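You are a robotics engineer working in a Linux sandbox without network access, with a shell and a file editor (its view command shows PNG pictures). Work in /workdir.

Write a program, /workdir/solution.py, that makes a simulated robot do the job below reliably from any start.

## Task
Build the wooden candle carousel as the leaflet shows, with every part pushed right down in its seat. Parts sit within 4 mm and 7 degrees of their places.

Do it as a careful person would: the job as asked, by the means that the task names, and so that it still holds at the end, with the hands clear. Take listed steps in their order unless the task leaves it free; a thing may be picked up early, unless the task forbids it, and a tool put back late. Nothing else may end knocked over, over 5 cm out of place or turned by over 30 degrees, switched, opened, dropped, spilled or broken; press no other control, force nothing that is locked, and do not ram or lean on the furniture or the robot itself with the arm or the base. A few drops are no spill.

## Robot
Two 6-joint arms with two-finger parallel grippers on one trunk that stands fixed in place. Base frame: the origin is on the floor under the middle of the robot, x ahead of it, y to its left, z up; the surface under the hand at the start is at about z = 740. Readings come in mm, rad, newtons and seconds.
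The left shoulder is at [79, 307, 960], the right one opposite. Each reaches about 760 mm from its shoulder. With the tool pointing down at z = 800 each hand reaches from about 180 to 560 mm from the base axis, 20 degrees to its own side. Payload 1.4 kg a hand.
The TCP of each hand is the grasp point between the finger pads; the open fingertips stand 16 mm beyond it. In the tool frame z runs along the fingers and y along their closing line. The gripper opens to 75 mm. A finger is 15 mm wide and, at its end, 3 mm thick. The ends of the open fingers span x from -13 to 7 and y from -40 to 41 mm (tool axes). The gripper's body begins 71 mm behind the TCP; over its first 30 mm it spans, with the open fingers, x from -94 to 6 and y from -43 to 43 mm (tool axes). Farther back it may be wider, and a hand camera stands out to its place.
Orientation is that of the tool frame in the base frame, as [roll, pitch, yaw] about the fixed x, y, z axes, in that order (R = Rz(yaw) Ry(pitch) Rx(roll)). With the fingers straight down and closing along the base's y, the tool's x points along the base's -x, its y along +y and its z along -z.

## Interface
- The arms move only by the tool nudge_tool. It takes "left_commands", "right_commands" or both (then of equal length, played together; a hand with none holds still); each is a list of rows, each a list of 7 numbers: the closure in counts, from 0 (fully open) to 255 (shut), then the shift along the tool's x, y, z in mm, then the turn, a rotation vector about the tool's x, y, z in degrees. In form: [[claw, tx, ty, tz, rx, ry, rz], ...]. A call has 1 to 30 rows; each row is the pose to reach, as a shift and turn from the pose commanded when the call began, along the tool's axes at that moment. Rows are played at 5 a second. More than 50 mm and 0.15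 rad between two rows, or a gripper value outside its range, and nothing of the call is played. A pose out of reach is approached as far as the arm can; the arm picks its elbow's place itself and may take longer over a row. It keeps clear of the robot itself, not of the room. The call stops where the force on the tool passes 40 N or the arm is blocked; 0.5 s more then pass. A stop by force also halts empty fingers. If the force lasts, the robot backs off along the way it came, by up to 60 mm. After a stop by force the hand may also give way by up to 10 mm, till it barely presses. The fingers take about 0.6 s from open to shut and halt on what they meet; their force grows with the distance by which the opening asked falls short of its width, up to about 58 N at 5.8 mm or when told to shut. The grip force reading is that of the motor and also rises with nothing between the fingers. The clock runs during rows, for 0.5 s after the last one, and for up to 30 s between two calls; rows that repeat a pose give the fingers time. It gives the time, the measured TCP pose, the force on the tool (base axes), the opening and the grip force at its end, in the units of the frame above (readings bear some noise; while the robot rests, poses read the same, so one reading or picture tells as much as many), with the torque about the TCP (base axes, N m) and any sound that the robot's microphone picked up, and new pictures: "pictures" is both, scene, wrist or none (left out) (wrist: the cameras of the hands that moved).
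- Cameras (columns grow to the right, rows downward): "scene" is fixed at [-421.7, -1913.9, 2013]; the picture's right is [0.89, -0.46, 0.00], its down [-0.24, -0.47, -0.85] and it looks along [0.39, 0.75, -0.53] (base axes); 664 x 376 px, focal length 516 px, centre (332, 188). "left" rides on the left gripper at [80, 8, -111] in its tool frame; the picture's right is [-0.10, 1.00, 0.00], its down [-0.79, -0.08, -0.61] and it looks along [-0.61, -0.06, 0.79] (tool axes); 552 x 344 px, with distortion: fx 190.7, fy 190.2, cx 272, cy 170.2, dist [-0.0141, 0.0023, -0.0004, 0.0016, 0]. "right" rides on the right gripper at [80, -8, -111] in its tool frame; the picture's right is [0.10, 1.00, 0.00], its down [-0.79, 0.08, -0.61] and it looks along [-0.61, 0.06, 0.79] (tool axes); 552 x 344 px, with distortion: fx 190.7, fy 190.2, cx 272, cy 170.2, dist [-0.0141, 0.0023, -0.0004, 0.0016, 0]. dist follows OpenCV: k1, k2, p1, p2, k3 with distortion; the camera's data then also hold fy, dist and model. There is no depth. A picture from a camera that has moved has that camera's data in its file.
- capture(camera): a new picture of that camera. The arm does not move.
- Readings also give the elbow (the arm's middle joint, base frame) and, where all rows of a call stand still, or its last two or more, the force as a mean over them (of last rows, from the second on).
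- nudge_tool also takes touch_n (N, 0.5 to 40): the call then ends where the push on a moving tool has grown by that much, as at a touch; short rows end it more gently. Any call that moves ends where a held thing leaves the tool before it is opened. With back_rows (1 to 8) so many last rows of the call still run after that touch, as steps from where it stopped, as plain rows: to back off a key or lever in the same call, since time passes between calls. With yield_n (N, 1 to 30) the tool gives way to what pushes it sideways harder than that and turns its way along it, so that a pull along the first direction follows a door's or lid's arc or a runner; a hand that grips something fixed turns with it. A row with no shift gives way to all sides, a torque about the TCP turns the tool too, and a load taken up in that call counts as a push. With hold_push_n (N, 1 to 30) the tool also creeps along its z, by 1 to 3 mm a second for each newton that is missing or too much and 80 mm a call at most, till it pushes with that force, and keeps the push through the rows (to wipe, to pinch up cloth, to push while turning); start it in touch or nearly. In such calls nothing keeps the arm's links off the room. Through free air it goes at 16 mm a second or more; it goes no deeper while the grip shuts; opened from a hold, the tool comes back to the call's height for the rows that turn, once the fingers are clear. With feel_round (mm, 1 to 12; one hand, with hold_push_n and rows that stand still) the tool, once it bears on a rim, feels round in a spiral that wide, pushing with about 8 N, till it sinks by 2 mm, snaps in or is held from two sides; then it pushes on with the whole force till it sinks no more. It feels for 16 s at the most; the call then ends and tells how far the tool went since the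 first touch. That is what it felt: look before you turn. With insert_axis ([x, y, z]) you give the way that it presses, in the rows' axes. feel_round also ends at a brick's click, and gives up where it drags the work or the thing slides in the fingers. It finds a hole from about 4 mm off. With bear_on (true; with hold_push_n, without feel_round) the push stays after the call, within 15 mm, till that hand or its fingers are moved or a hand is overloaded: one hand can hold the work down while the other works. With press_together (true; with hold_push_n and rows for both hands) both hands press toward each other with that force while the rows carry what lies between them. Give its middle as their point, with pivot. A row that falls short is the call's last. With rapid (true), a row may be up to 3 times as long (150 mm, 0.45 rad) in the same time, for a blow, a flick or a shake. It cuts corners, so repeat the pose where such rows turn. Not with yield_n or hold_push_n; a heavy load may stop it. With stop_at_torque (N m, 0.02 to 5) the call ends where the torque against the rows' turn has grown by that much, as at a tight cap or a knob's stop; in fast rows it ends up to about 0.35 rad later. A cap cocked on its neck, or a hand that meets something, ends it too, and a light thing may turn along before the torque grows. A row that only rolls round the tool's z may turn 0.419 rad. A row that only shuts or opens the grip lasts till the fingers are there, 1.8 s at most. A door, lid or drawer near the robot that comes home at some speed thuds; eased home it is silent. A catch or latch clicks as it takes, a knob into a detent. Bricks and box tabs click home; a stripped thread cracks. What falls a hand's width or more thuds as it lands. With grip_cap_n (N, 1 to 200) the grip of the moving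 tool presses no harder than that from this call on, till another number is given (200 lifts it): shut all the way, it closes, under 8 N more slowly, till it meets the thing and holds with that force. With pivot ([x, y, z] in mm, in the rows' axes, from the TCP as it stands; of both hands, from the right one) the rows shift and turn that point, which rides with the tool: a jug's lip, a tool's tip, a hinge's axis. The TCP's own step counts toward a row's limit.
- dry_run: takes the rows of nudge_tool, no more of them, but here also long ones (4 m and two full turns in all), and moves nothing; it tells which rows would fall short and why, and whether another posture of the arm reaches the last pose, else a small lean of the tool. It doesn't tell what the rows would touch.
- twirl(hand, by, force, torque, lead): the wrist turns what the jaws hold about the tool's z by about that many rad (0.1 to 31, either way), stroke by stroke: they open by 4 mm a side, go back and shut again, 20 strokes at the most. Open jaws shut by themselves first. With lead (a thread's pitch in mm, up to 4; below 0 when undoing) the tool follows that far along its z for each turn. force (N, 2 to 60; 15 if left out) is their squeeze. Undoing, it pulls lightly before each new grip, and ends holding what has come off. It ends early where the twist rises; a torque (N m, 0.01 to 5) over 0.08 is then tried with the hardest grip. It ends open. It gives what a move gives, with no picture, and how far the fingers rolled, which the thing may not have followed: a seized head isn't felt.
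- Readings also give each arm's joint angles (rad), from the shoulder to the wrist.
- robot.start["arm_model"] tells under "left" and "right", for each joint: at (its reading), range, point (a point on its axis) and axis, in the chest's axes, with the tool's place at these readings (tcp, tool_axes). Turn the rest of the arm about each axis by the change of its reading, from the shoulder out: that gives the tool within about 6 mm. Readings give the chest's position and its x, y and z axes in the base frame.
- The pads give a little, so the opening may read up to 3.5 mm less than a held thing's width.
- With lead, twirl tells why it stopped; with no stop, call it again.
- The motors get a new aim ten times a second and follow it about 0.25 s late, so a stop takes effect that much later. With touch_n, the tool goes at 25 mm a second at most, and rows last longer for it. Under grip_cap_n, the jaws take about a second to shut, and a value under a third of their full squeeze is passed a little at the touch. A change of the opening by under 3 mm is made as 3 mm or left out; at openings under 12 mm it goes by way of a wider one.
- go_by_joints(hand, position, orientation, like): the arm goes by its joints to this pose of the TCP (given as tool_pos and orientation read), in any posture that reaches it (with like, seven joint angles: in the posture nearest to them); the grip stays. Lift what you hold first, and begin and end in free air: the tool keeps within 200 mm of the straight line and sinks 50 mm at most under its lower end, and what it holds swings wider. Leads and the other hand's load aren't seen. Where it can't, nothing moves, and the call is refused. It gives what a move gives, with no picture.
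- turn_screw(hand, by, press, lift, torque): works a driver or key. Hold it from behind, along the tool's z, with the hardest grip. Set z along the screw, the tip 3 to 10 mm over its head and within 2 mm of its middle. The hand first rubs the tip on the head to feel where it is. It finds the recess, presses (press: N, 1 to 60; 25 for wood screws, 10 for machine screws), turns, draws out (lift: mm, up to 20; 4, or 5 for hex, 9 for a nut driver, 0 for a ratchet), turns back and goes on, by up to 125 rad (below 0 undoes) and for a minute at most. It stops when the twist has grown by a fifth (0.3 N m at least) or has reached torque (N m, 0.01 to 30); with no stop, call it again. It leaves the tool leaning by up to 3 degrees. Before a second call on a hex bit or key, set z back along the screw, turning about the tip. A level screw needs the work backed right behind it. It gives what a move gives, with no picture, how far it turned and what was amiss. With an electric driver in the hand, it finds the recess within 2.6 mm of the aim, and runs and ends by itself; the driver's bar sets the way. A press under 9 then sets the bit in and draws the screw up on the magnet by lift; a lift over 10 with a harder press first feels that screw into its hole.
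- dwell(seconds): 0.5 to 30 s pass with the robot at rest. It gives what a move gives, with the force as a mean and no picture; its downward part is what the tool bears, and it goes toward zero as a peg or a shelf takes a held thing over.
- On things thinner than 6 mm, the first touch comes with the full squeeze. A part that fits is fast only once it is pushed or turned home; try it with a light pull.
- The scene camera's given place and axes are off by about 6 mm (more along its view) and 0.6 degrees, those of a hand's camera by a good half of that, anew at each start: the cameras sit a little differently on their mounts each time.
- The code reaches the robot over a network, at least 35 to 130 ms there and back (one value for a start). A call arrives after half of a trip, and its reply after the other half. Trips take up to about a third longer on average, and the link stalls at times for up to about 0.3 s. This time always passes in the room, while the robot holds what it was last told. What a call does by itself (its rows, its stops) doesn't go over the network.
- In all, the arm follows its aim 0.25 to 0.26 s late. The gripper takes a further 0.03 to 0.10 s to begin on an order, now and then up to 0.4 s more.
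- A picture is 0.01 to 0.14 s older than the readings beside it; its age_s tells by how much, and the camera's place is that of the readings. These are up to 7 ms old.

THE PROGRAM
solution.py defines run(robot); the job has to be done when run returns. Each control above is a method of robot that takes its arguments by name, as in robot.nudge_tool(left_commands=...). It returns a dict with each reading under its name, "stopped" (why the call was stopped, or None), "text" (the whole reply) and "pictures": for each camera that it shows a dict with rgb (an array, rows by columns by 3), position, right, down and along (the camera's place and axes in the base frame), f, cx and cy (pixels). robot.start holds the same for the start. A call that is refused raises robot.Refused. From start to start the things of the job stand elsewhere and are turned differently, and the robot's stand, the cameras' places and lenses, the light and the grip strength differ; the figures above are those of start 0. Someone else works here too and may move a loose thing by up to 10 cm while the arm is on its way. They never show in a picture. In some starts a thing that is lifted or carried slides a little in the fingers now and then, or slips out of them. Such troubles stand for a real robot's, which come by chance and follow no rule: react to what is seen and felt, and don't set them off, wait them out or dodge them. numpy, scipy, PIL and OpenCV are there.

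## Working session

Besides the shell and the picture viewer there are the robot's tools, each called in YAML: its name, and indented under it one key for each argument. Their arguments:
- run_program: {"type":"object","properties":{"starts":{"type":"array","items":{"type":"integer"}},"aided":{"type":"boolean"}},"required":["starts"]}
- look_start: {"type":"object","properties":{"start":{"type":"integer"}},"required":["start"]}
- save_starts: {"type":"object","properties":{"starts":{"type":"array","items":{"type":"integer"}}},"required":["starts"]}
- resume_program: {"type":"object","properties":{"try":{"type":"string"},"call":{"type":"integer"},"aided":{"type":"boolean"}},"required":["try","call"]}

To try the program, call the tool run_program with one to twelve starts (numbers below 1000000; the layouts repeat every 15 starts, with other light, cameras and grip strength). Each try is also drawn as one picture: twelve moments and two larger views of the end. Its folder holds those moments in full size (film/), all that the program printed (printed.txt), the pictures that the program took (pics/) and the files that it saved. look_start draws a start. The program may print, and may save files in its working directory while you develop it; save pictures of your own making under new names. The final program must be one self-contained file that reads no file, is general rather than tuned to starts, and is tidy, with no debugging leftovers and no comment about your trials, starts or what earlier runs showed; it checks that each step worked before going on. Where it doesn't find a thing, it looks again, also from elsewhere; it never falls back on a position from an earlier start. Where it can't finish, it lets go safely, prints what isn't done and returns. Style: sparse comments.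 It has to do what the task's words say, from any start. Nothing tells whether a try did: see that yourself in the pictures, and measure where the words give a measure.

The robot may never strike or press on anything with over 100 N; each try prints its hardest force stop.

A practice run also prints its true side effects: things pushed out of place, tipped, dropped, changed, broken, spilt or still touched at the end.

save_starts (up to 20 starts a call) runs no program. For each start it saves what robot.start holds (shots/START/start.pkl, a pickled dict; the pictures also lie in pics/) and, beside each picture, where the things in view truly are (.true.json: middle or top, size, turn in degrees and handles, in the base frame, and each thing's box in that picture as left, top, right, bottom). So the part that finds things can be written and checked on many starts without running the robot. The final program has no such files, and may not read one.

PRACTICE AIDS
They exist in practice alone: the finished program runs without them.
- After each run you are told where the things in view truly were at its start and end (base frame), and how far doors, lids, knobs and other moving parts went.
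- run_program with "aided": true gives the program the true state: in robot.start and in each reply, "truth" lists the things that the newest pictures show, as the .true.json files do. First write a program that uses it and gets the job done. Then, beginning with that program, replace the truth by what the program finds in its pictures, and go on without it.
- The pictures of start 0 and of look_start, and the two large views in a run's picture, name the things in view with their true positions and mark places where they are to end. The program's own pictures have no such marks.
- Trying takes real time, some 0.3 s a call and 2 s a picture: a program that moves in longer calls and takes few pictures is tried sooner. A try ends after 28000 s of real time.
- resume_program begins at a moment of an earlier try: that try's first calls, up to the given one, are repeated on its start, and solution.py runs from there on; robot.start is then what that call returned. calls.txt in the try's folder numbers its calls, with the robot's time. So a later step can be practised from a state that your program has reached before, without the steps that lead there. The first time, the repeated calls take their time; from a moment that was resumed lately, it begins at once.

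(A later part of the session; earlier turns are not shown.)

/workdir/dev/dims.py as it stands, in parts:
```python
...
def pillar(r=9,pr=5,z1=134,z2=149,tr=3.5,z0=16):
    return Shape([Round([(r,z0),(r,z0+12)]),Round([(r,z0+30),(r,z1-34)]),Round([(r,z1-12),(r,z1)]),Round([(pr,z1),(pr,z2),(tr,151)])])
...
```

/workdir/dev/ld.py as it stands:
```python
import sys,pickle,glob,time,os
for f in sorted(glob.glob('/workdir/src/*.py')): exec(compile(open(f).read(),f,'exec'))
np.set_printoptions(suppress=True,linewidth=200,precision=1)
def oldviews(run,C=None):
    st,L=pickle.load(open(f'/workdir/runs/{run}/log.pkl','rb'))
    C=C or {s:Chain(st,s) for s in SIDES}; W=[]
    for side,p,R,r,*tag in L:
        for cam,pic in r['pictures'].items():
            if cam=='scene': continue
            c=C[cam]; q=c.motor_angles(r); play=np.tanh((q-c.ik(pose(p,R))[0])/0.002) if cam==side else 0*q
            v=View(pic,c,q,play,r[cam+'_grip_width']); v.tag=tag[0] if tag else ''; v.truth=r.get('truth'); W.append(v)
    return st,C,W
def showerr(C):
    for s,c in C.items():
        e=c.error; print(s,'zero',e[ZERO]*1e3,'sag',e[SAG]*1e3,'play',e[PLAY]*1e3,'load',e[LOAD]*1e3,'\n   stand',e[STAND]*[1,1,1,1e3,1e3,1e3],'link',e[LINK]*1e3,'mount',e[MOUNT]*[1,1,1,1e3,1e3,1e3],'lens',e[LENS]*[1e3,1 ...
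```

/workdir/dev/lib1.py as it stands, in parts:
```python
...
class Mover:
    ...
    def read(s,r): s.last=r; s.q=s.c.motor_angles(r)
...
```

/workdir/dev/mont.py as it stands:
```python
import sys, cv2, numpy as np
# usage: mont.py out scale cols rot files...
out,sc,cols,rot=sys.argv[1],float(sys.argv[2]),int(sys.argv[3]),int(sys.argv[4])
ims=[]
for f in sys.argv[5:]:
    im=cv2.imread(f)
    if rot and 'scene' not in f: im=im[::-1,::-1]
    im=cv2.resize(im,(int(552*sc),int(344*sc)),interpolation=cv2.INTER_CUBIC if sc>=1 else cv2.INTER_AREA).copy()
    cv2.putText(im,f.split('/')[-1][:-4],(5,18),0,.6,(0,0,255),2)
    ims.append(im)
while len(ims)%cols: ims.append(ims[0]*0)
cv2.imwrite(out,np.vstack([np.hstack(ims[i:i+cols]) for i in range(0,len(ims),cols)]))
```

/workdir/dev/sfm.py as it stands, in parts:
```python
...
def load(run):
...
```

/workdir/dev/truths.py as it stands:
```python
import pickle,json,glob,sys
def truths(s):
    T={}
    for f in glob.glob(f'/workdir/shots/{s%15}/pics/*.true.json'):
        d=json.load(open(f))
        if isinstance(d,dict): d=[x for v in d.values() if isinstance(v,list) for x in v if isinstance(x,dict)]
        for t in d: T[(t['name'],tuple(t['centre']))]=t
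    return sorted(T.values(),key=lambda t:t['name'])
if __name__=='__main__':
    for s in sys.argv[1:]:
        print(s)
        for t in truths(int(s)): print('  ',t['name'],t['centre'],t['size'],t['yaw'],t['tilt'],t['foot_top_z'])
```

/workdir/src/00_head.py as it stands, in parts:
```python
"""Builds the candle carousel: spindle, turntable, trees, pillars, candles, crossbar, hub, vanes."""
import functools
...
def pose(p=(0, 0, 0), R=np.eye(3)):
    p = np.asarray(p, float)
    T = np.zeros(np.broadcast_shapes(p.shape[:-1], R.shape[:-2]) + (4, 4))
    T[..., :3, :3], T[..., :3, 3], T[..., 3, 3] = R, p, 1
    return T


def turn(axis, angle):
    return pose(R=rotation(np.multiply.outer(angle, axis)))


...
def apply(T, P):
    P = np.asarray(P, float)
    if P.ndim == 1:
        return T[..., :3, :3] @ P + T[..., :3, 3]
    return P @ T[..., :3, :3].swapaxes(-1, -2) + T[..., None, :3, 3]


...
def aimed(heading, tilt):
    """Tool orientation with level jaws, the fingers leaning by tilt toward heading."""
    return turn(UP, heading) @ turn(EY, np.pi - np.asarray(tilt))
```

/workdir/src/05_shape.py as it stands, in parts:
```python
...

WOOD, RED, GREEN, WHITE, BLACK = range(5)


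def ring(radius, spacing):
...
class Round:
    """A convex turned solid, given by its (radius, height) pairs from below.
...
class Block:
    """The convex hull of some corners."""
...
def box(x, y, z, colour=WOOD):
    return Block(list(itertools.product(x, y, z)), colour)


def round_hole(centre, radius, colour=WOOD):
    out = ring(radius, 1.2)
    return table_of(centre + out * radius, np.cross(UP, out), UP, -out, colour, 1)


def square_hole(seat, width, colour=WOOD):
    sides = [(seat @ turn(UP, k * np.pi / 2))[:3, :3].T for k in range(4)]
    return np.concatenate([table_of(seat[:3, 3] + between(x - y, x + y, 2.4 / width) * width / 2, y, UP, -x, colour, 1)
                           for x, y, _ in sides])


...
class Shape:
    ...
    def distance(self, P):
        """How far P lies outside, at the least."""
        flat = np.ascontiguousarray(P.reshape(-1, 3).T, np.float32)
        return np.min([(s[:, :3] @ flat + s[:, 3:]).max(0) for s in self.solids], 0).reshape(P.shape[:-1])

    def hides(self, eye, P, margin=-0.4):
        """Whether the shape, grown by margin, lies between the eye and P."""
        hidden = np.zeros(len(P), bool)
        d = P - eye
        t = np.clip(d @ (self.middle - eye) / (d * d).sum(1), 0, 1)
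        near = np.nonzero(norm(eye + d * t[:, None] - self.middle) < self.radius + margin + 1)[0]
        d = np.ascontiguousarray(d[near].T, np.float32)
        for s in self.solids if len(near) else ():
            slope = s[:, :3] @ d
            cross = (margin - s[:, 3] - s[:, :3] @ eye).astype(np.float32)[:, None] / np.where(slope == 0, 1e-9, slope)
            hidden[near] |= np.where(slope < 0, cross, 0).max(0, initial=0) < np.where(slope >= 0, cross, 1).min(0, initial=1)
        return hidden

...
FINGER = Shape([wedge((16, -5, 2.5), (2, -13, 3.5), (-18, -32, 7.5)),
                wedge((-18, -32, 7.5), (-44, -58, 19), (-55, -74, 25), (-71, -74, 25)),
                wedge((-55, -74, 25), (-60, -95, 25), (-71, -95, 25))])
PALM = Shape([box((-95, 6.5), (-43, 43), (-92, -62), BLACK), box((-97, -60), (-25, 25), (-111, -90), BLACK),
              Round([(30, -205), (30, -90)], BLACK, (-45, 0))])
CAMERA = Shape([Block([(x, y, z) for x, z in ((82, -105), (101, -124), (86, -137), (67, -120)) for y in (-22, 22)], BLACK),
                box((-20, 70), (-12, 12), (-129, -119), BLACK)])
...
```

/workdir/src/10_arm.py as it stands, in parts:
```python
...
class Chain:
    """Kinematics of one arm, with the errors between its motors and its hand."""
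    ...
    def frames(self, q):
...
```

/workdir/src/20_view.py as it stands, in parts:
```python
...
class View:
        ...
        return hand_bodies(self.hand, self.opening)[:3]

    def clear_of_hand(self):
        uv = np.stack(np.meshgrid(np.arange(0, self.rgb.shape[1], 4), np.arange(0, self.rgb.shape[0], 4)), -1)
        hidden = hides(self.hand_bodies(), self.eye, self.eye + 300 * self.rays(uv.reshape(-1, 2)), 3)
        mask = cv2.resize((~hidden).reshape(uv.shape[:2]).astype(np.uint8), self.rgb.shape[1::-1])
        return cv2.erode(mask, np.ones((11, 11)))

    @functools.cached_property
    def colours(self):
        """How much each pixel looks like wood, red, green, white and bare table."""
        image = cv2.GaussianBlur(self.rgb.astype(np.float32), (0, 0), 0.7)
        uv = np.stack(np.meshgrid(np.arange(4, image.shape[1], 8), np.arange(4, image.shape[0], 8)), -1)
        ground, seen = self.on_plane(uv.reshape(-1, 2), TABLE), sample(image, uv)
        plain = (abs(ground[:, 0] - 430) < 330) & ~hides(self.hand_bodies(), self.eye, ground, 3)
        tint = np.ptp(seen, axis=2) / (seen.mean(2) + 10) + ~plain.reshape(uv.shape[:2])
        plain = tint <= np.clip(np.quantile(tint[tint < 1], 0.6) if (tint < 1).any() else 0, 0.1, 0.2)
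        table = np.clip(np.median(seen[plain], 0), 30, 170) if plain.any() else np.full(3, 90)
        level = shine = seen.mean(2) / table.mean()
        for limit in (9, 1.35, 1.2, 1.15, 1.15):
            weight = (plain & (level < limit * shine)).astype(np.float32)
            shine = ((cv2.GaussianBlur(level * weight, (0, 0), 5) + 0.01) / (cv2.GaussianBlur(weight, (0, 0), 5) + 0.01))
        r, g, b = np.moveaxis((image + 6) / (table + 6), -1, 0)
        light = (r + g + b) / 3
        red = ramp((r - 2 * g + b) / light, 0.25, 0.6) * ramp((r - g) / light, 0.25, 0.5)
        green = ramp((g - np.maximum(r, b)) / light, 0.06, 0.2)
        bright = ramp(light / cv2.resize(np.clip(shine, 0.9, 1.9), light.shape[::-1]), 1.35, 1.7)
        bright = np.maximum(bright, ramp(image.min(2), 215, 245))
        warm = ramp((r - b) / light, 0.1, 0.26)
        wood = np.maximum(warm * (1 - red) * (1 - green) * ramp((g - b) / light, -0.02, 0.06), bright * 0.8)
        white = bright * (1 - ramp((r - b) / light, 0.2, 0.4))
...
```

```bash
cd /workdir; for i in 0 1 2 3 4 5 6 7 8 9 10 11 12 13 14; do python3 dev/truths.py $i | awk '{printf "%s\n",$0}' | sed 's/\.0//g; s/\[[0-9]*, [0-9]*, [0-9]*\] \(-\?[0-9]* [0-9]* \)/\1/; s/  */ /g' | tr '\n' ';' | sed 's/carousel //g; s/turned //g; s/green //g; s/white //g; s/red //g'; echo; done
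```

```text
0; base [397, -146, 758] 84 0 [740, 776]; crossbar [550, -400, 747] -90 0 [740, 754]; tree [637, 231, 771] -64 0 [740, 803]; tree [592, 187, 771] -2 0 [740, 803]; tree [331, 38, 771] 51 0 [740, 803]; hub [488, 296, 759] 165 0 [740, 779]; spindle [458, 118, 839] -90 1 [744, 933]; pillar [460, 170, 825] -90 0 [750, 901]; pillar [460, 66, 825] -90 0 [750, 901]; vane [448, -308, 768] 0 0 [752, 785]; vane [448, -356, 768] 0 0 [752, 785]; vane [336, -376, 747] -82 32 [714, 780]; vane [503, -578, 747] 131 32 [714, 780]; vane [615, -343, 747] 49 32 [714, 780]; vane [580, -488, 754] 126 30 [728, 779]; turntable [565, 50, 753] -87 0 [740, 767];
1; base [448, -127, 758] -108 0 [740, 776]; crossbar [641, -290, 747] -85 0 [740, 754]; tree [311, 152, 771] -165 0 [740, 803]; tree [326, 228, 771] 155 0 [740, 803]; tree [321, 43, 771] -66 0 [740, 803]; hub [575, 196, 759] -126 0 [740, 779]; spindle [464, 151, 839] -86 1 [744, 933]; pillar [463, 203, 825] -86 0 [750, 901]; pillar [470, 99, 825] -86 0 [750, 901]; vane [474, -304, 768] 1 0 [752, 785]; vane [582, -385, 747] 69 32 [714, 780]; vane [443, -592, 760] 32 23 [734, 785]; vane [478, -448, 768] 1 0 [752, 785]; vane [560, -521, 747] -174 32 [714, 780]; vane [327, -410, 747] -175 32 [714, 780]; turntable [604, 71, 753] -180 0 [740, 767];
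2; base [564, -104, 758] -92 0 [740, 776]; crossbar [563, -328, 747] 96 0 [740, 754]; tree [468, 322, 771] -13 0 [740, 803]; tree [356, -63, 771] 40 0 [740, 803]; tree [406, 281, 771] 94 0 [740, 803]; hub [690, 133, 759] 26 0 [740, 779]; spindle [508, 168, 839] -90 1 [744, 933]; pillar [510, 220, 825] -90 0 [750, 901]; pillar [510, 116, 825] -90 0 [750, 901]; vane [475, -290, 769] -160 8 [750, 788]; vane [389, -294, 747] 65 32 [714, 780]; vane [658, -291, 747] 109 32 [714, 780]; vane [546, -496, 747] -148 32 [714, 780]; vane [634, -429, 747] -99 32 [714, 780]; vane [373, -418, 751] 165 86 [726, 777]; turntable [707, 346, 753] 21 0 [740, 767];
3; base [475, -100, 758] -90 0 [740, 776]; crossbar [571, -394, 747] -84 0 [740, 754]; tree [313, 302, 771] 157 0 [740, 803]; tree [555, 305, 771] -62 0 [740, 803]; tree [352, 174, 771] 43 0 [740, 803]; hub [762, 191, 759] 136 0 [740, 779]; spindle [461, 157, 839] -92 1 [744, 933]; pillar [465, 209, 825] -92 0 [750, 901]; pillar [462, 105, 825] -92 0 [750, 901]; vane [628, -133, 747] -103 32 [714, 780]; vane [405, -266, 769] -115 3 [751, 786]; vane [317, -34, 747] 113 32 [714, 780]; vane [503, -299, 747] -102 32 [714, 780]; vane [592, -443, 757] 166 8 [738, 776]; vane [326, -390, 751] 128 86 [726, 777]; turntable [605, 68, 753] -85 0 [740, 767];
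4; base [452, -183, 758] 179 0 [740, 776]; crossbar [561, -472, 747] -72 0 [740, 754]; tree [379, 255, 771] -6 0 [740, 803]; tree [635, -92, 771] -11 0 [740, 803]; tree [349, -8, 771] 135 0 [740, 803]; hub [633, 168, 759] 47 0 [740, 779]; spindle [458, 68, 839] -90 1 [744, 933]; pillar [460, 120, 825] -90 0 [750, 901]; pillar [460, 16, 825] -90 0 [750, 901]; vane [324, -376, 747] -4 32 [714, 780]; vane [476, -367, 747] -105 33 [714, 780]; vane [507, -627, 747] 75 32 [714, 780]; vane [591, -547, 756] 104 0 [740, 773]; vane [364, -499, 751] -105 86 [726, 777]; vane [572, -457, 753] -170 31 [726, 779]; turntable [580, 33, 753] 79 0 [740, 767];
5; base [558, -143, 758] -93 0 [740, 776]; crossbar [651, -495, 747] -25 0 [740, 754]; tree [560, 303, 771] -78 0 [740, 803]; tree [434, 296, 771] -93 0 [740, 803]; tree [496, 298, 771] 7 0 [740, 803]; hub [699, 280, 759] -108 0 [740, 779]; spindle [464, 106, 839] -97 1 [744, 933]; pillar [473, 157, 825] -97 0 [750, 901]; pillar [460, 54, 825] -97 0 [750, 901]; vane [357, -355, 747] 57 32 [714, 780]; vane [631, -319, 747] 68 32 [714, 780]; vane [480, -443, 768] -5 0 [752, 785]; vane [476, -490, 768] -5 0 [752, 785]; vane [410, -568, 769] -74 6 [751, 787]; vane [558, -586, 747] -19 32 [714, 780]; turntable [587, 97, 753] -102 0 [740, 767];
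6; base [525, 50, 758] -90 0 [740, 776]; crossbar [296, -258, 747] 119 0 [740, 754]; tree [600, 442, 771] 91 0 [740, 803]; tree [408, 190, 771] 172 0 [740, 803]; tree [353, -19, 771] 96 0 [740, 803]; hub [296, 282, 759] -117 0 [740, 779]; spindle [517, 315, 839] -93 1 [744, 933]; pillar [522, 367, 825] -93 0 [750, 901]; pillar [517, 263, 825] -93 0 [750, 901]; vane [665, 25, 747] 75 32 [714, 780]; vane [367, -84, 747] -31 32 [714, 780]; vane [647, -102, 747] -27 32 [714, 780]; vane [618, -270, 747] 151 32 [714, 780]; vane [494, -400, 769] 36 3 [751, 786]; vane [604, -391, 751] -126 86 [726, 777]; turntable [636, 277, 753] -106 0 [740, 767];
7; base [430, -208, 758] -89 0 [740, 776]; crossbar [635, -221, 747] -100 0 [740, 754]; tree [354, 194, 771] 179 0 [740, 803]; tree [578, -67, 771] -8 0 [740, 803]; tree [327, 109, 771] -100 0 [740, 803]; hub [539, 188, 759] 141 0 [740, 779]; spindle [458, 68, 839] -90 1 [744, 933]; pillar [460, 120, 825] -90 0 [750, 901]; pillar [460, 16, 825] -90 0 [750, 901]; vane [335, -369, 747] 8 32 [714, 780]; vane [504, -386, 747] -141 32 [714, 780]; vane [321, -527, 747] 138 32 [714, 780]; vane [599, -469, 747] 59 32 [714, 780]; vane [507, -656, 751] -16 86 [726, 777]; vane [497, -554, 751] -81 86 [726, 777]; turntable [654, 151, 753] 98 0 [740, 767];
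8; base [477, -37, 758] -90 0 [740, 776]; crossbar [612, -278, 747] -89 0 [740, 754]; tree [408, 377, 771] 147 0 [740, 803]; tree [457, 375, 771] 130 0 [740, 803]; tree [512, 419, 771] -84 0 [740, 803]; hub [580, 386, 759] 101 0 [740, 779]; spindle [459, 207, 839] -89 1 [744, 933]; pillar [460, 259, 825] -89 0 [750, 901]; pillar [462, 155, 825] -89 0 [750, 901]; vane [669, -115, 747] -113 32 [714, 780]; vane [609, -281, 760] 122 68 [737, 782]; vane [594, -447, 747] 46 32 [714, 780]; vane [397, -359, 747] -115 32 [714, 780]; vane [402, -233, 751] -174 86 [726, 777]; vane [480, -468, 769] 166 1 [752, 786]; turntable [680, 203, 753] -176 0 [740, 767];
9; base [519, 14, 758] -99 0 [740, 776]; crossbar [659, -373, 747] -106 0 [740, 754]; tree [442, 433, 771] -113 0 [740, 803]; tree [574, 394, 771] -58 0 [740, 803]; tree [307, 65, 771] -138 0 [740, 803]; hub [642, 294, 759] -123 0 [740, 779]; spindle [358, 282, 839] -91 1 [744, 933]; pillar [361, 334, 825] -91 0 [750, 901]; pillar [359, 230, 825] -91 0 [750, 901]; vane [321, -51, 747] -73 32 [714, 780]; vane [595, -165, 747] 107 32 [714, 780]; vane [608, -289, 751] 110 86 [726, 777]; vane [346, -275, 747] -120 32 [714, 780]; vane [350, -400, 751] 39 86 [726, 777]; vane [478, -406, 754] 104 17 [729, 778]; turntable [495, 217, 753] -79 0 [740, 767];
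10; base [531, 46, 758] -88 0 [740, 776]; crossbar [699, -282, 747] 11 0 [740, 754]; tree [490, 178, 771] 79 0 [740, 803]; tree [371, 324, 771] -60 0 [740, 803]; tree [465, 469, 771] -55 0 [740, 803]; hub [672, 506, 759] 89 0 [740, 779]; spindle [508, 318, 839] -90 1 [744, 933]; pillar [510, 370, 825] -90 0 [750, 901]; pillar [510, 266, 825] -90 0 [750, 901]; vane [359, 76, 747] 158 32 [714, 780]; vane [379, -117, 747] 73 32 [714, 780]; vane [377, -294, 747] -174 32 [714, 780]; vane [525, -295, 768] -1 0 [752, 785]; vane [648, -143, 747] 111 32 [714, 780]; vane [591, -370, 751] 164 86 [726, 777]; turntable [631, 325, 753] -5 0 [740, 767];
11; base [475, 200, 758] -90 0 [740, 776]; crossbar [638, -42, 747] -91 0 [740, 754]; tree [320, 492, 750] 138 99 [729, 772]; tree [637, 253, 771] 128 0 [740, 803]; tree [413, 629, 771] -137 0 [740, 803]; hub [636, 403, 759] 71 0 [740, 779]; spindle [473, 460, 839] -86 1 [744, 933]; pillar [467, 511, 825] -86 0 [750, 901]; pillar [475, 408, 825] -86 0 [750, 901]; vane [626, 153, 747] 48 32 [714, 780]; vane [293, 81, 747] 142 32 [714, 780]; vane [456, -52, 768] 1 0 [752, 785]; vane [320, -10, 747] 134 32 [714, 780]; vane [419, 62, 768] -176 0 [752, 785]; vane [640, -114, 761] 129 73 [733, 789]; turntable [269, 619, 753] 81 0 [740, 767];
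12; base [449, -198, 758] -76 0 [740, 776]; crossbar [566, -474, 747] -76 0 [740, 754]; tree [496, 212, 771] -11 0 [740, 803]; tree [338, 107, 771] -1 0 [740, 803]; tree [563, 192, 771] -109 0 [740, 803]; hub [651, 140, 759] 49 0 [740, 779]; spindle [475, 65, 839] -89 1 [744, 933]; pillar [476, 117, 825] -89 0 [750, 901]; pillar [478, 13, 825] -89 0 [750, 901]; vane [342, -391, 748] 32 44 [717, 779]; vane [617, -613, 747] -116 32 [714, 780]; vane [544, -407, 761] -15 71 [732, 790]; vane [644, -479, 747] -101 32 [714, 780]; vane [446, -676, 751] -35 86 [726, 777]; vane [340, -575, 751] 37 86 [726, 777]; turntable [570, -9, 753] -90 0 [740, 767];
13; base [559, -83, 758] -97 0 [740, 776]; crossbar [607, -336, 747] -87 0 [740, 754]; tree [541, 347, 771] -25 0 [740, 803]; tree [700, 94, 771] -88 0 [740, 803]; tree [504, 278, 771] 22 0 [740, 803]; hub [764, 186, 759] -162 0 [740, 779]; spindle [429, 171, 839] -106 1 [744, 933]; pillar [446, 220, 825] -106 0 [750, 901]; pillar [417, 121, 825] -106 0 [750, 901]; vane [666, -367, 747] -101 32 [714, 780]; vane [504, -296, 768] 3 0 [752, 785]; vane [561, -415, 754] -20 32 [728, 779]; vane [470, -583, 747] -110 32 [714, 780]; vane [371, -341, 747] 45 32 [714, 780]; vane [512, -488, 768] 3 0 [752, 785]; turntable [573, 104, 753] -86 0 [740, 767];
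14; base [514, -135, 758] -104 0 [740, 776]; crossbar [550, -400, 747] -90 0 [740, 754]; tree [423, 286, 771] -100 0 [740, 803]; tree [328, 200, 771] -76 0 [740, 803]; tree [333, -66, 771] 69 0 [740, 803]; hub [705, 182, 759] 144 0 [740, 779]; spindle [509, 126, 839] -92 1 [744, 933]; pillar [512, 178, 825] -92 0 [750, 901]; pillar [509, 74, 825] -92 0 [750, 901]; vane [508, -325, 747] 64 32 [714, 780]; vane [337, -379, 747] -87 32 [714, 780]; vane [620, -368, 747] 7 32 [714, 780]; vane [561, -527, 747] -47 32 [714, 780]; vane [349, -504, 751] 61 86 [726, 777]; vane [400, -627, 751] 98 86 [726, 777]; turntable [606, 73, 753] 91 0 [740, 767];
```

```bash
cd /workdir; ls pics runs/008_start7/film; python3 dev/mont.py v/a.png 1.2 3 1 runs/008_start7/pics/{005,010,015,020,082,087}_right.png
```

```text
pics:

runs/008_start7/film:
00_0s.png
01_19s.png
02_36s.png
03_55s.png
04_78s.png
05_100s.png
06_122s.png
07_145s.png
08_176s.png
09_221s.png
10_263s.png
11_302s.png
```

View /workdir/v/a.png

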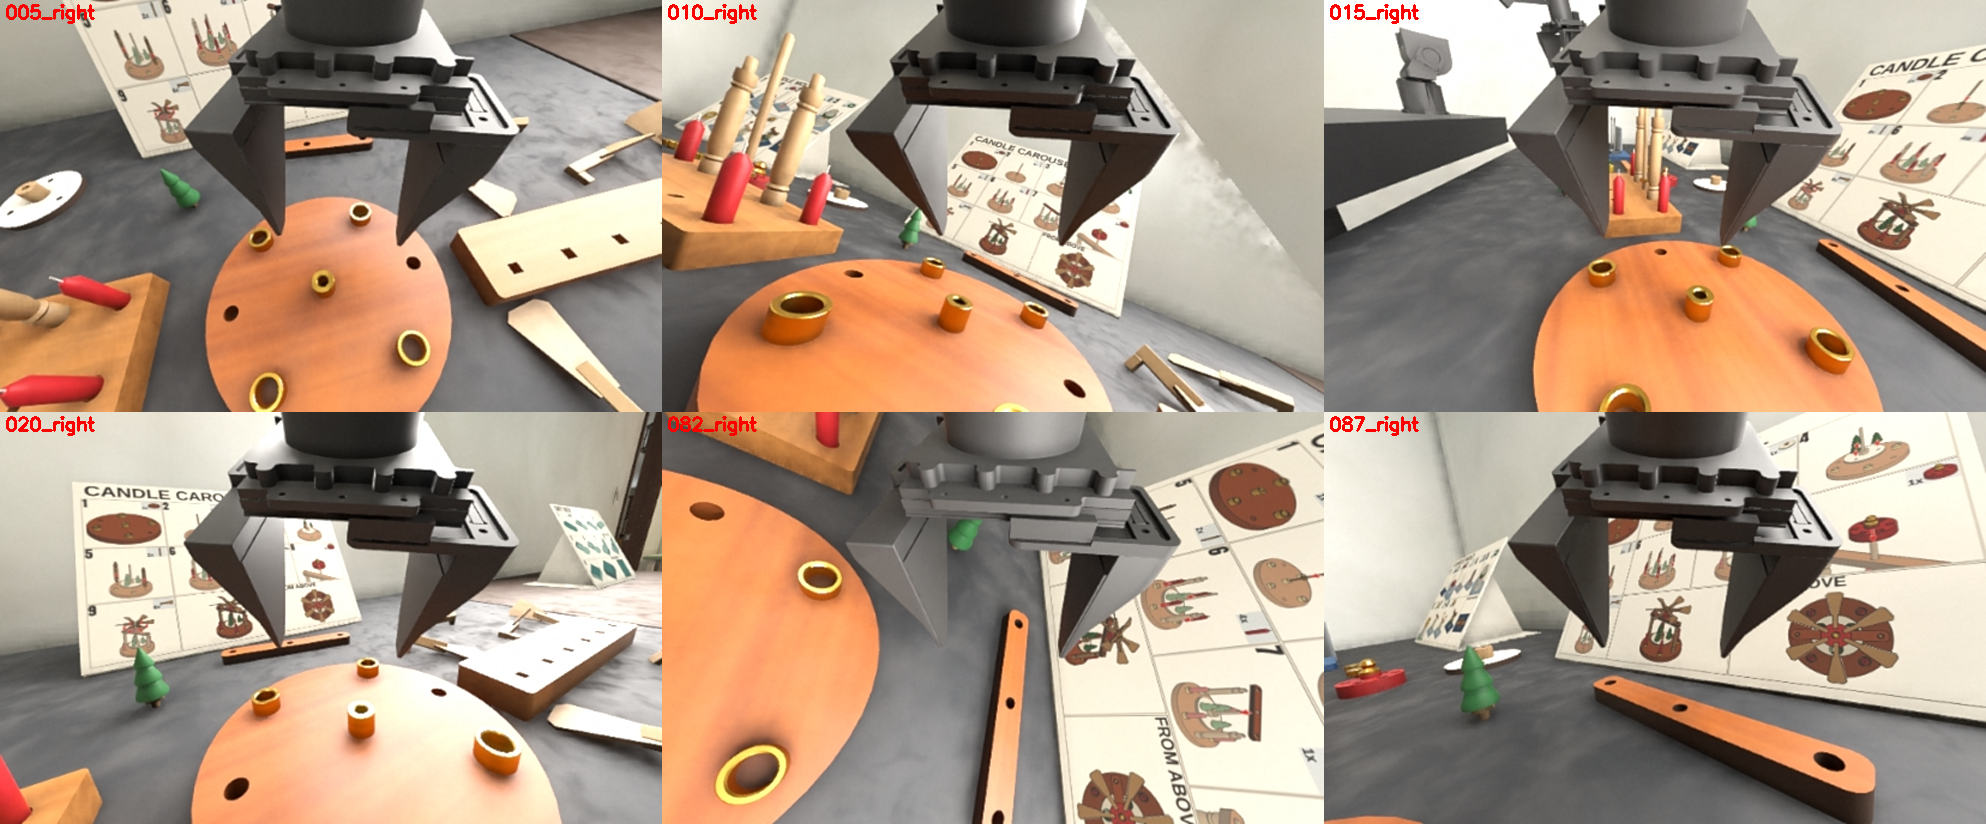

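```bash
cd /workdir; cat > src/15_parts.py <<'EOF'

# ---------------------------------------------------------------- the kit

def slab(x, y, height, corner):
    cuts = (0, corner), (0.3 * corner, 0.3 * corner), (corner, 0)
    return Block([(sx * (x - a), sy * (y - b), z) for sx in (-1, 1) for sy in (-1, 1) for a, b in cuts for z in (0, height)])


def spokes(count, radius, z):
    return [turn(UP, 2 * np.pi * k / count) @ pose([radius, 0, z]) for k in range(count)]


def beads(z):
    """The turned ring between two necks of a pillar."""
    return [Round([(9, z - 6), (7, z - 3)]), Round([(7, z - 3), (9, z), (7, z + 3)]), Round([(7, z + 3), (8.7, z + 8)])]


class Part(Shape):
    """A shape of the kit. It looks the same in so many turns about z (0 for a round one)."""

    def __init__(self, name, turns, solids, holes=()):
        super().__init__(solids, holes)
        self.name, self.turns = name, turns


CUPS = [pose([x, y, 30.5]) for x in (-49.5, 49.5) for y in (-58, 58)]
PILLAR_HOLES, TREE_HOLES, VANE_HOLES = spokes(2, 78, 20), spokes(3, 34, 8.5), spokes(6, 21, 14.7)
BOARD_HOLES = [pose([48 * k - 120, -13, 24.5]) for k in range(6)]
BLADE = pose([0, 0, 7.35]) @ turn(EX, 30 * DEG)

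BASE = Part("base", 2, [Round([(98, 0), (98, 20)]), Round([(8.9, 20), (8.9, 35.5)])]
            + [Round([(10, 20), (10, 30.5)], at=c[:2, 3]) for c in CUPS],
            [round_hole([0, 0, 35.5], 4.2)] + [round_hole(h[:3, 3], 6) for h in PILLAR_HOLES]
            + [round_hole(c[:3, 3], 7.4) for c in CUPS])
SPINDLE = Part("spindle", 0, [Round([(3.9, 0), (3.9, 186), (2.7, 189)]), Round([(8.9, 34.7), (8.9, 38.8)])])
TURNTABLE = Part("turntable", 3, [Round([(50, 0), (50, 8.5)], WHITE), Round([(11.9, 8.5), (11.9, 27)])],
                 [round_hole([0, 0, 27], 4.2)] + [round_hole(h[:3, 3], 3.4, WHITE) for h in TREE_HOLES])
TREE = Part("tree", 0, [Round([(3.15, 0), (3.15, 8)]), Round([(7.7, 8), (7.7, 13)]), Round([(13, 13), (8, 28.5)], GREEN),
                        Round([(10.6, 28.5), (5.4, 43.7)], GREEN), Round([(7.7, 43.7), (1, 62)], GREEN)])
PILLAR = Part("pillar", 0, [Round([(5.6, 0), (5.6, 14)]), Round([(9, 14), (9, 24)]), *beads(30), Round([(8.7, 38), (8.7, 110)]),
                            *beads(116), Round([(8.9, 124), (8.9, 134.4)]), Round([(4.9, 134.4), (4.9, 149), (3.6, 151)])])
CANDLE = Part("candle", 0, [Round([(6.85, 0), (6.85, 62), (2.5, 69)], RED)])
CROSSBAR = Part("crossbar", 2, [slab(92, 12, 14, 8)],
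                [round_hole([x, 0, 14], r) for x, r in ((-78, 5.3), (0, 4.75), (78, 5.3))])
HUB = Part("hub", 6, [Round([(29, 0), (29, 14.7)], RED), Round([(9, 14.7), (9, 23.7), (4.9, 28)]),
                      Round([(4.9, 28), (6.9, 33.4), (3.7, 39)])], [square_hole(h, 8, RED) for h in VANE_HOLES])
VANE = Part("vane", 1, [box((-3.75, 3.75), (-3.75, 3.75), (-14, 0)), box((-3.75, 45.7), (-4.73, 4.73), (0, 12.7)),
                        Block(apply(BLADE, [(x, s * w, z) for x, w in ((30, 8.1), (84.2, 20.2), (90.2, 13.2))
                                            for s in (-1, 1) for z in (-1.5, 1.5)]))])
BOARD = Part("board", 1, [slab(146, 31, 24.5, 3)], [square_hole(h, 8.5) for h in BOARD_HOLES])
RACK = Part("rack", 1, [slab(126, 52, 24, 3)], [round_hole([x, -30, 24], 3.5) for x in (-52, 0, 52)])
IN_RACK = ([(SPINDLE, pose([0, 30, 4]))] + [(PILLAR, pose([x, 30, 10])) for x in (-52, 52)]
           + [(CANDLE, pose([x, y, 4])) for x in (-104, 104) for y in (-30, 30)])
EOF
python3 - <<'EOF'
import re
s=open('/workdir/src/05_shape.py').read()
s=s.replace('''    def hides(self, eye, P, margin=-0.4):''','''    @functools.cached_property
    def field(self):
        cell = max(1.0, self.radius / 50)
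        low = self.corners.min(0) - FAR
        axes = [np.arange(a, b + cell, cell) for a, b in zip(low, self.corners.max(0) + FAR)]
        slices = [self.distance(np.stack(np.meshgrid(x, *axes[1:], indexing="ij"), -1)[0]) for x in axes[0]]
        return low.astype(np.float32), cell, np.minimum(slices, FAR).astype(np.float16)

    def gap(self, P):
        """The same from a table, and no farther than FAR."""
        low, cell, values = self.field
        k = ((P - low) * np.float32(1 / cell) + np.float32(0.5)).astype(np.int32)
        return values.ravel()[np.ravel_multi_index(np.moveaxis(k, -1, 0), values.shape, mode="clip")]

    def hides(self, eye, P, margin=-0.4):''')
s=s.replace("WOOD, RED, GREEN, WHITE, BLACK = range(5)\n","WOOD, RED, GREEN, WHITE, BLACK = range(5)\nFAR = 30.0\n")
s=s.replace("""              Round([(30, -205), (30, -90)], BLACK, (-45, 0))])""","""              Round([(30, -205), (30, -90)], BLACK, (-45, 0))])""")
open('/workdir/src/05_shape.py','w').write(s)
EOF
export OMP_NUM_THREADS=1 OPENBLAS_NUM_THREADS=1
python3 - <<'EOF'
import time; t=time.time()
exec(open('/workdir/dev/ld.py').read()); print(time.time()-t)
for s in (FINGER,PALM,CAMERA,BASE,SPINDLE,TURNTABLE,TREE,PILLAR,CANDLE,CROSSBAR,HUB,VANE,BOARD,RACK):
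    t=time.time(); f=s.field; print(getattr(s,'name',''),len(s.surface),len(s.edges),sum(map(len,s.solids)),f[2].shape,round(time.time()-t,2))
st=pickle.load(open('/workdir/shots/7/start.pkl','rb')); c=Chain(st,'right')
print(c.points,c.axes,c.at,c.low,c.high,c.wrist,c.links,c.tool)
q,_=c.ik(pose([450,-300,800])@aimed(0,0)); print(q,c.frames(q)[0])
EOF
cat runs/011_start7/calls.txt | head -5; python3 - <<'EOF'
import pickle
o=pickle.load(open('/workdir/runs/011_start7/out.pkl','rb')); print(o[0][3]['text'])
EOF
```

```text
0.755913257598877
 1960 738 21 (120, 64, 110) 0.02
 5457 519 41 (85, 76, 105) 0.02
 1207 390 12 (142, 82, 73) 0.01
base 8772 827 135 (130, 130, 49) 0.05
spindle 612 102 38 (43, 42, 133) 0.01
turntable 2264 348 56 (155, 156, 85) 0.08
tree 492 233 79 (87, 87, 123) 0.04
pillar 1142 649 216 (53, 53, 141) 0.03
candle 337 57 28 (75, 75, 130) 0.01
crossbar 1647 462 14 (134, 47, 42) 0.01
hub 1047 448 88 (119, 119, 100) 0.06
vane 773 401 20 (155, 98, 94) 0.03
board 5116 724 14 (119, 42, 30) 0.01
rack 6520 614 14 (116, 62, 32) 0.01
[[  60.  -300.2  919. ]
 [  80.  -299.9  959.9]
 [ 161.4 -298.9 1211. ]
 [ 413.5 -295.6 1201.5]
 [ 451.4 -295.2 1126.7]
 [ 411.2 -295.4 1092.2]] [[ 0.  0.  1.]
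 [-0.  1.  0.]
 [-0.  1.  0.]
 [-0.  1.  0.]
 [-1. -0.  0.]
 [-0.  0. -1.]] [0.  0.3 1.5 1.3 1.6 0. ] [-2.6 -1.5  0.  -1.5  0.  -2.1] [3.  2.1 3.1 1.5 3.1 2.1] [ -44.    -0.  -166.4] [264.  252.3  74. ] [[  -1.    -0.    -0.   364.5]
 [  -0.     1.     0.  -294.7]
 [   0.     0.    -1.   962.1]
 [   0.     0.     0.     1. ]]
[0.  0.8 1.5 0.9 1.6 0. ] [[  60.  -300.2  919. ]
 [  80.  -300.1  959.9]
 [ 265.7 -300.1 1147.5]
 [ 494.1 -300.  1040.3]
 [ 533.5 -300.   966.3]
 [ 494.  -300.   931. ]]
1 2.4 s nudge_tool
2 4.4 s nudge_tool
3 6.3 s nudge_tool
4 8.3 s nudge_tool
5 10.3 s nudge_tool
time: 4.4
left_tool_pos: [303.9, 382.2, 956.3]
left_orientation: [3.133, -0.019, -3.136]
left_force: [0.7, -0.3, -0.2]
left_torque: [0.01, 0.04, -0.02]
left_grip_width: 75.2
left_grasp_force: 0.0
left_joint angles: [-0.271, 0.122, 0.0, 1.792, 1.243, 1.585, -0.265]
left_elbow: [110.0, 313.9, 1221.9]
right_tool_pos: [521.8, -201.1, 1007.5]
right_orientation: [-3.14, 0.831, -2.936]
right_force: [-3.8, -1.5, -1.6]
right_torque: [0.01, -0.03, 0.08]
right_grip_width: 75.2
right_grasp_force: 0.0
right_joint angles: [0.213, 0.201, 0.0, 1.676, 0.435, 1.578, 0.005]
right_elbow: [130.9, -284.9, 1218.9]
right joints allow a turn about the tool's z of: [2.094, -2.094]
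chest position: [-0.0, -0.2, 959.9]
chest axes: [[1.0, 0.0, 0.0], [0.0, 1.0, 0.0], [0.0, 0.0, 1.0]]
```

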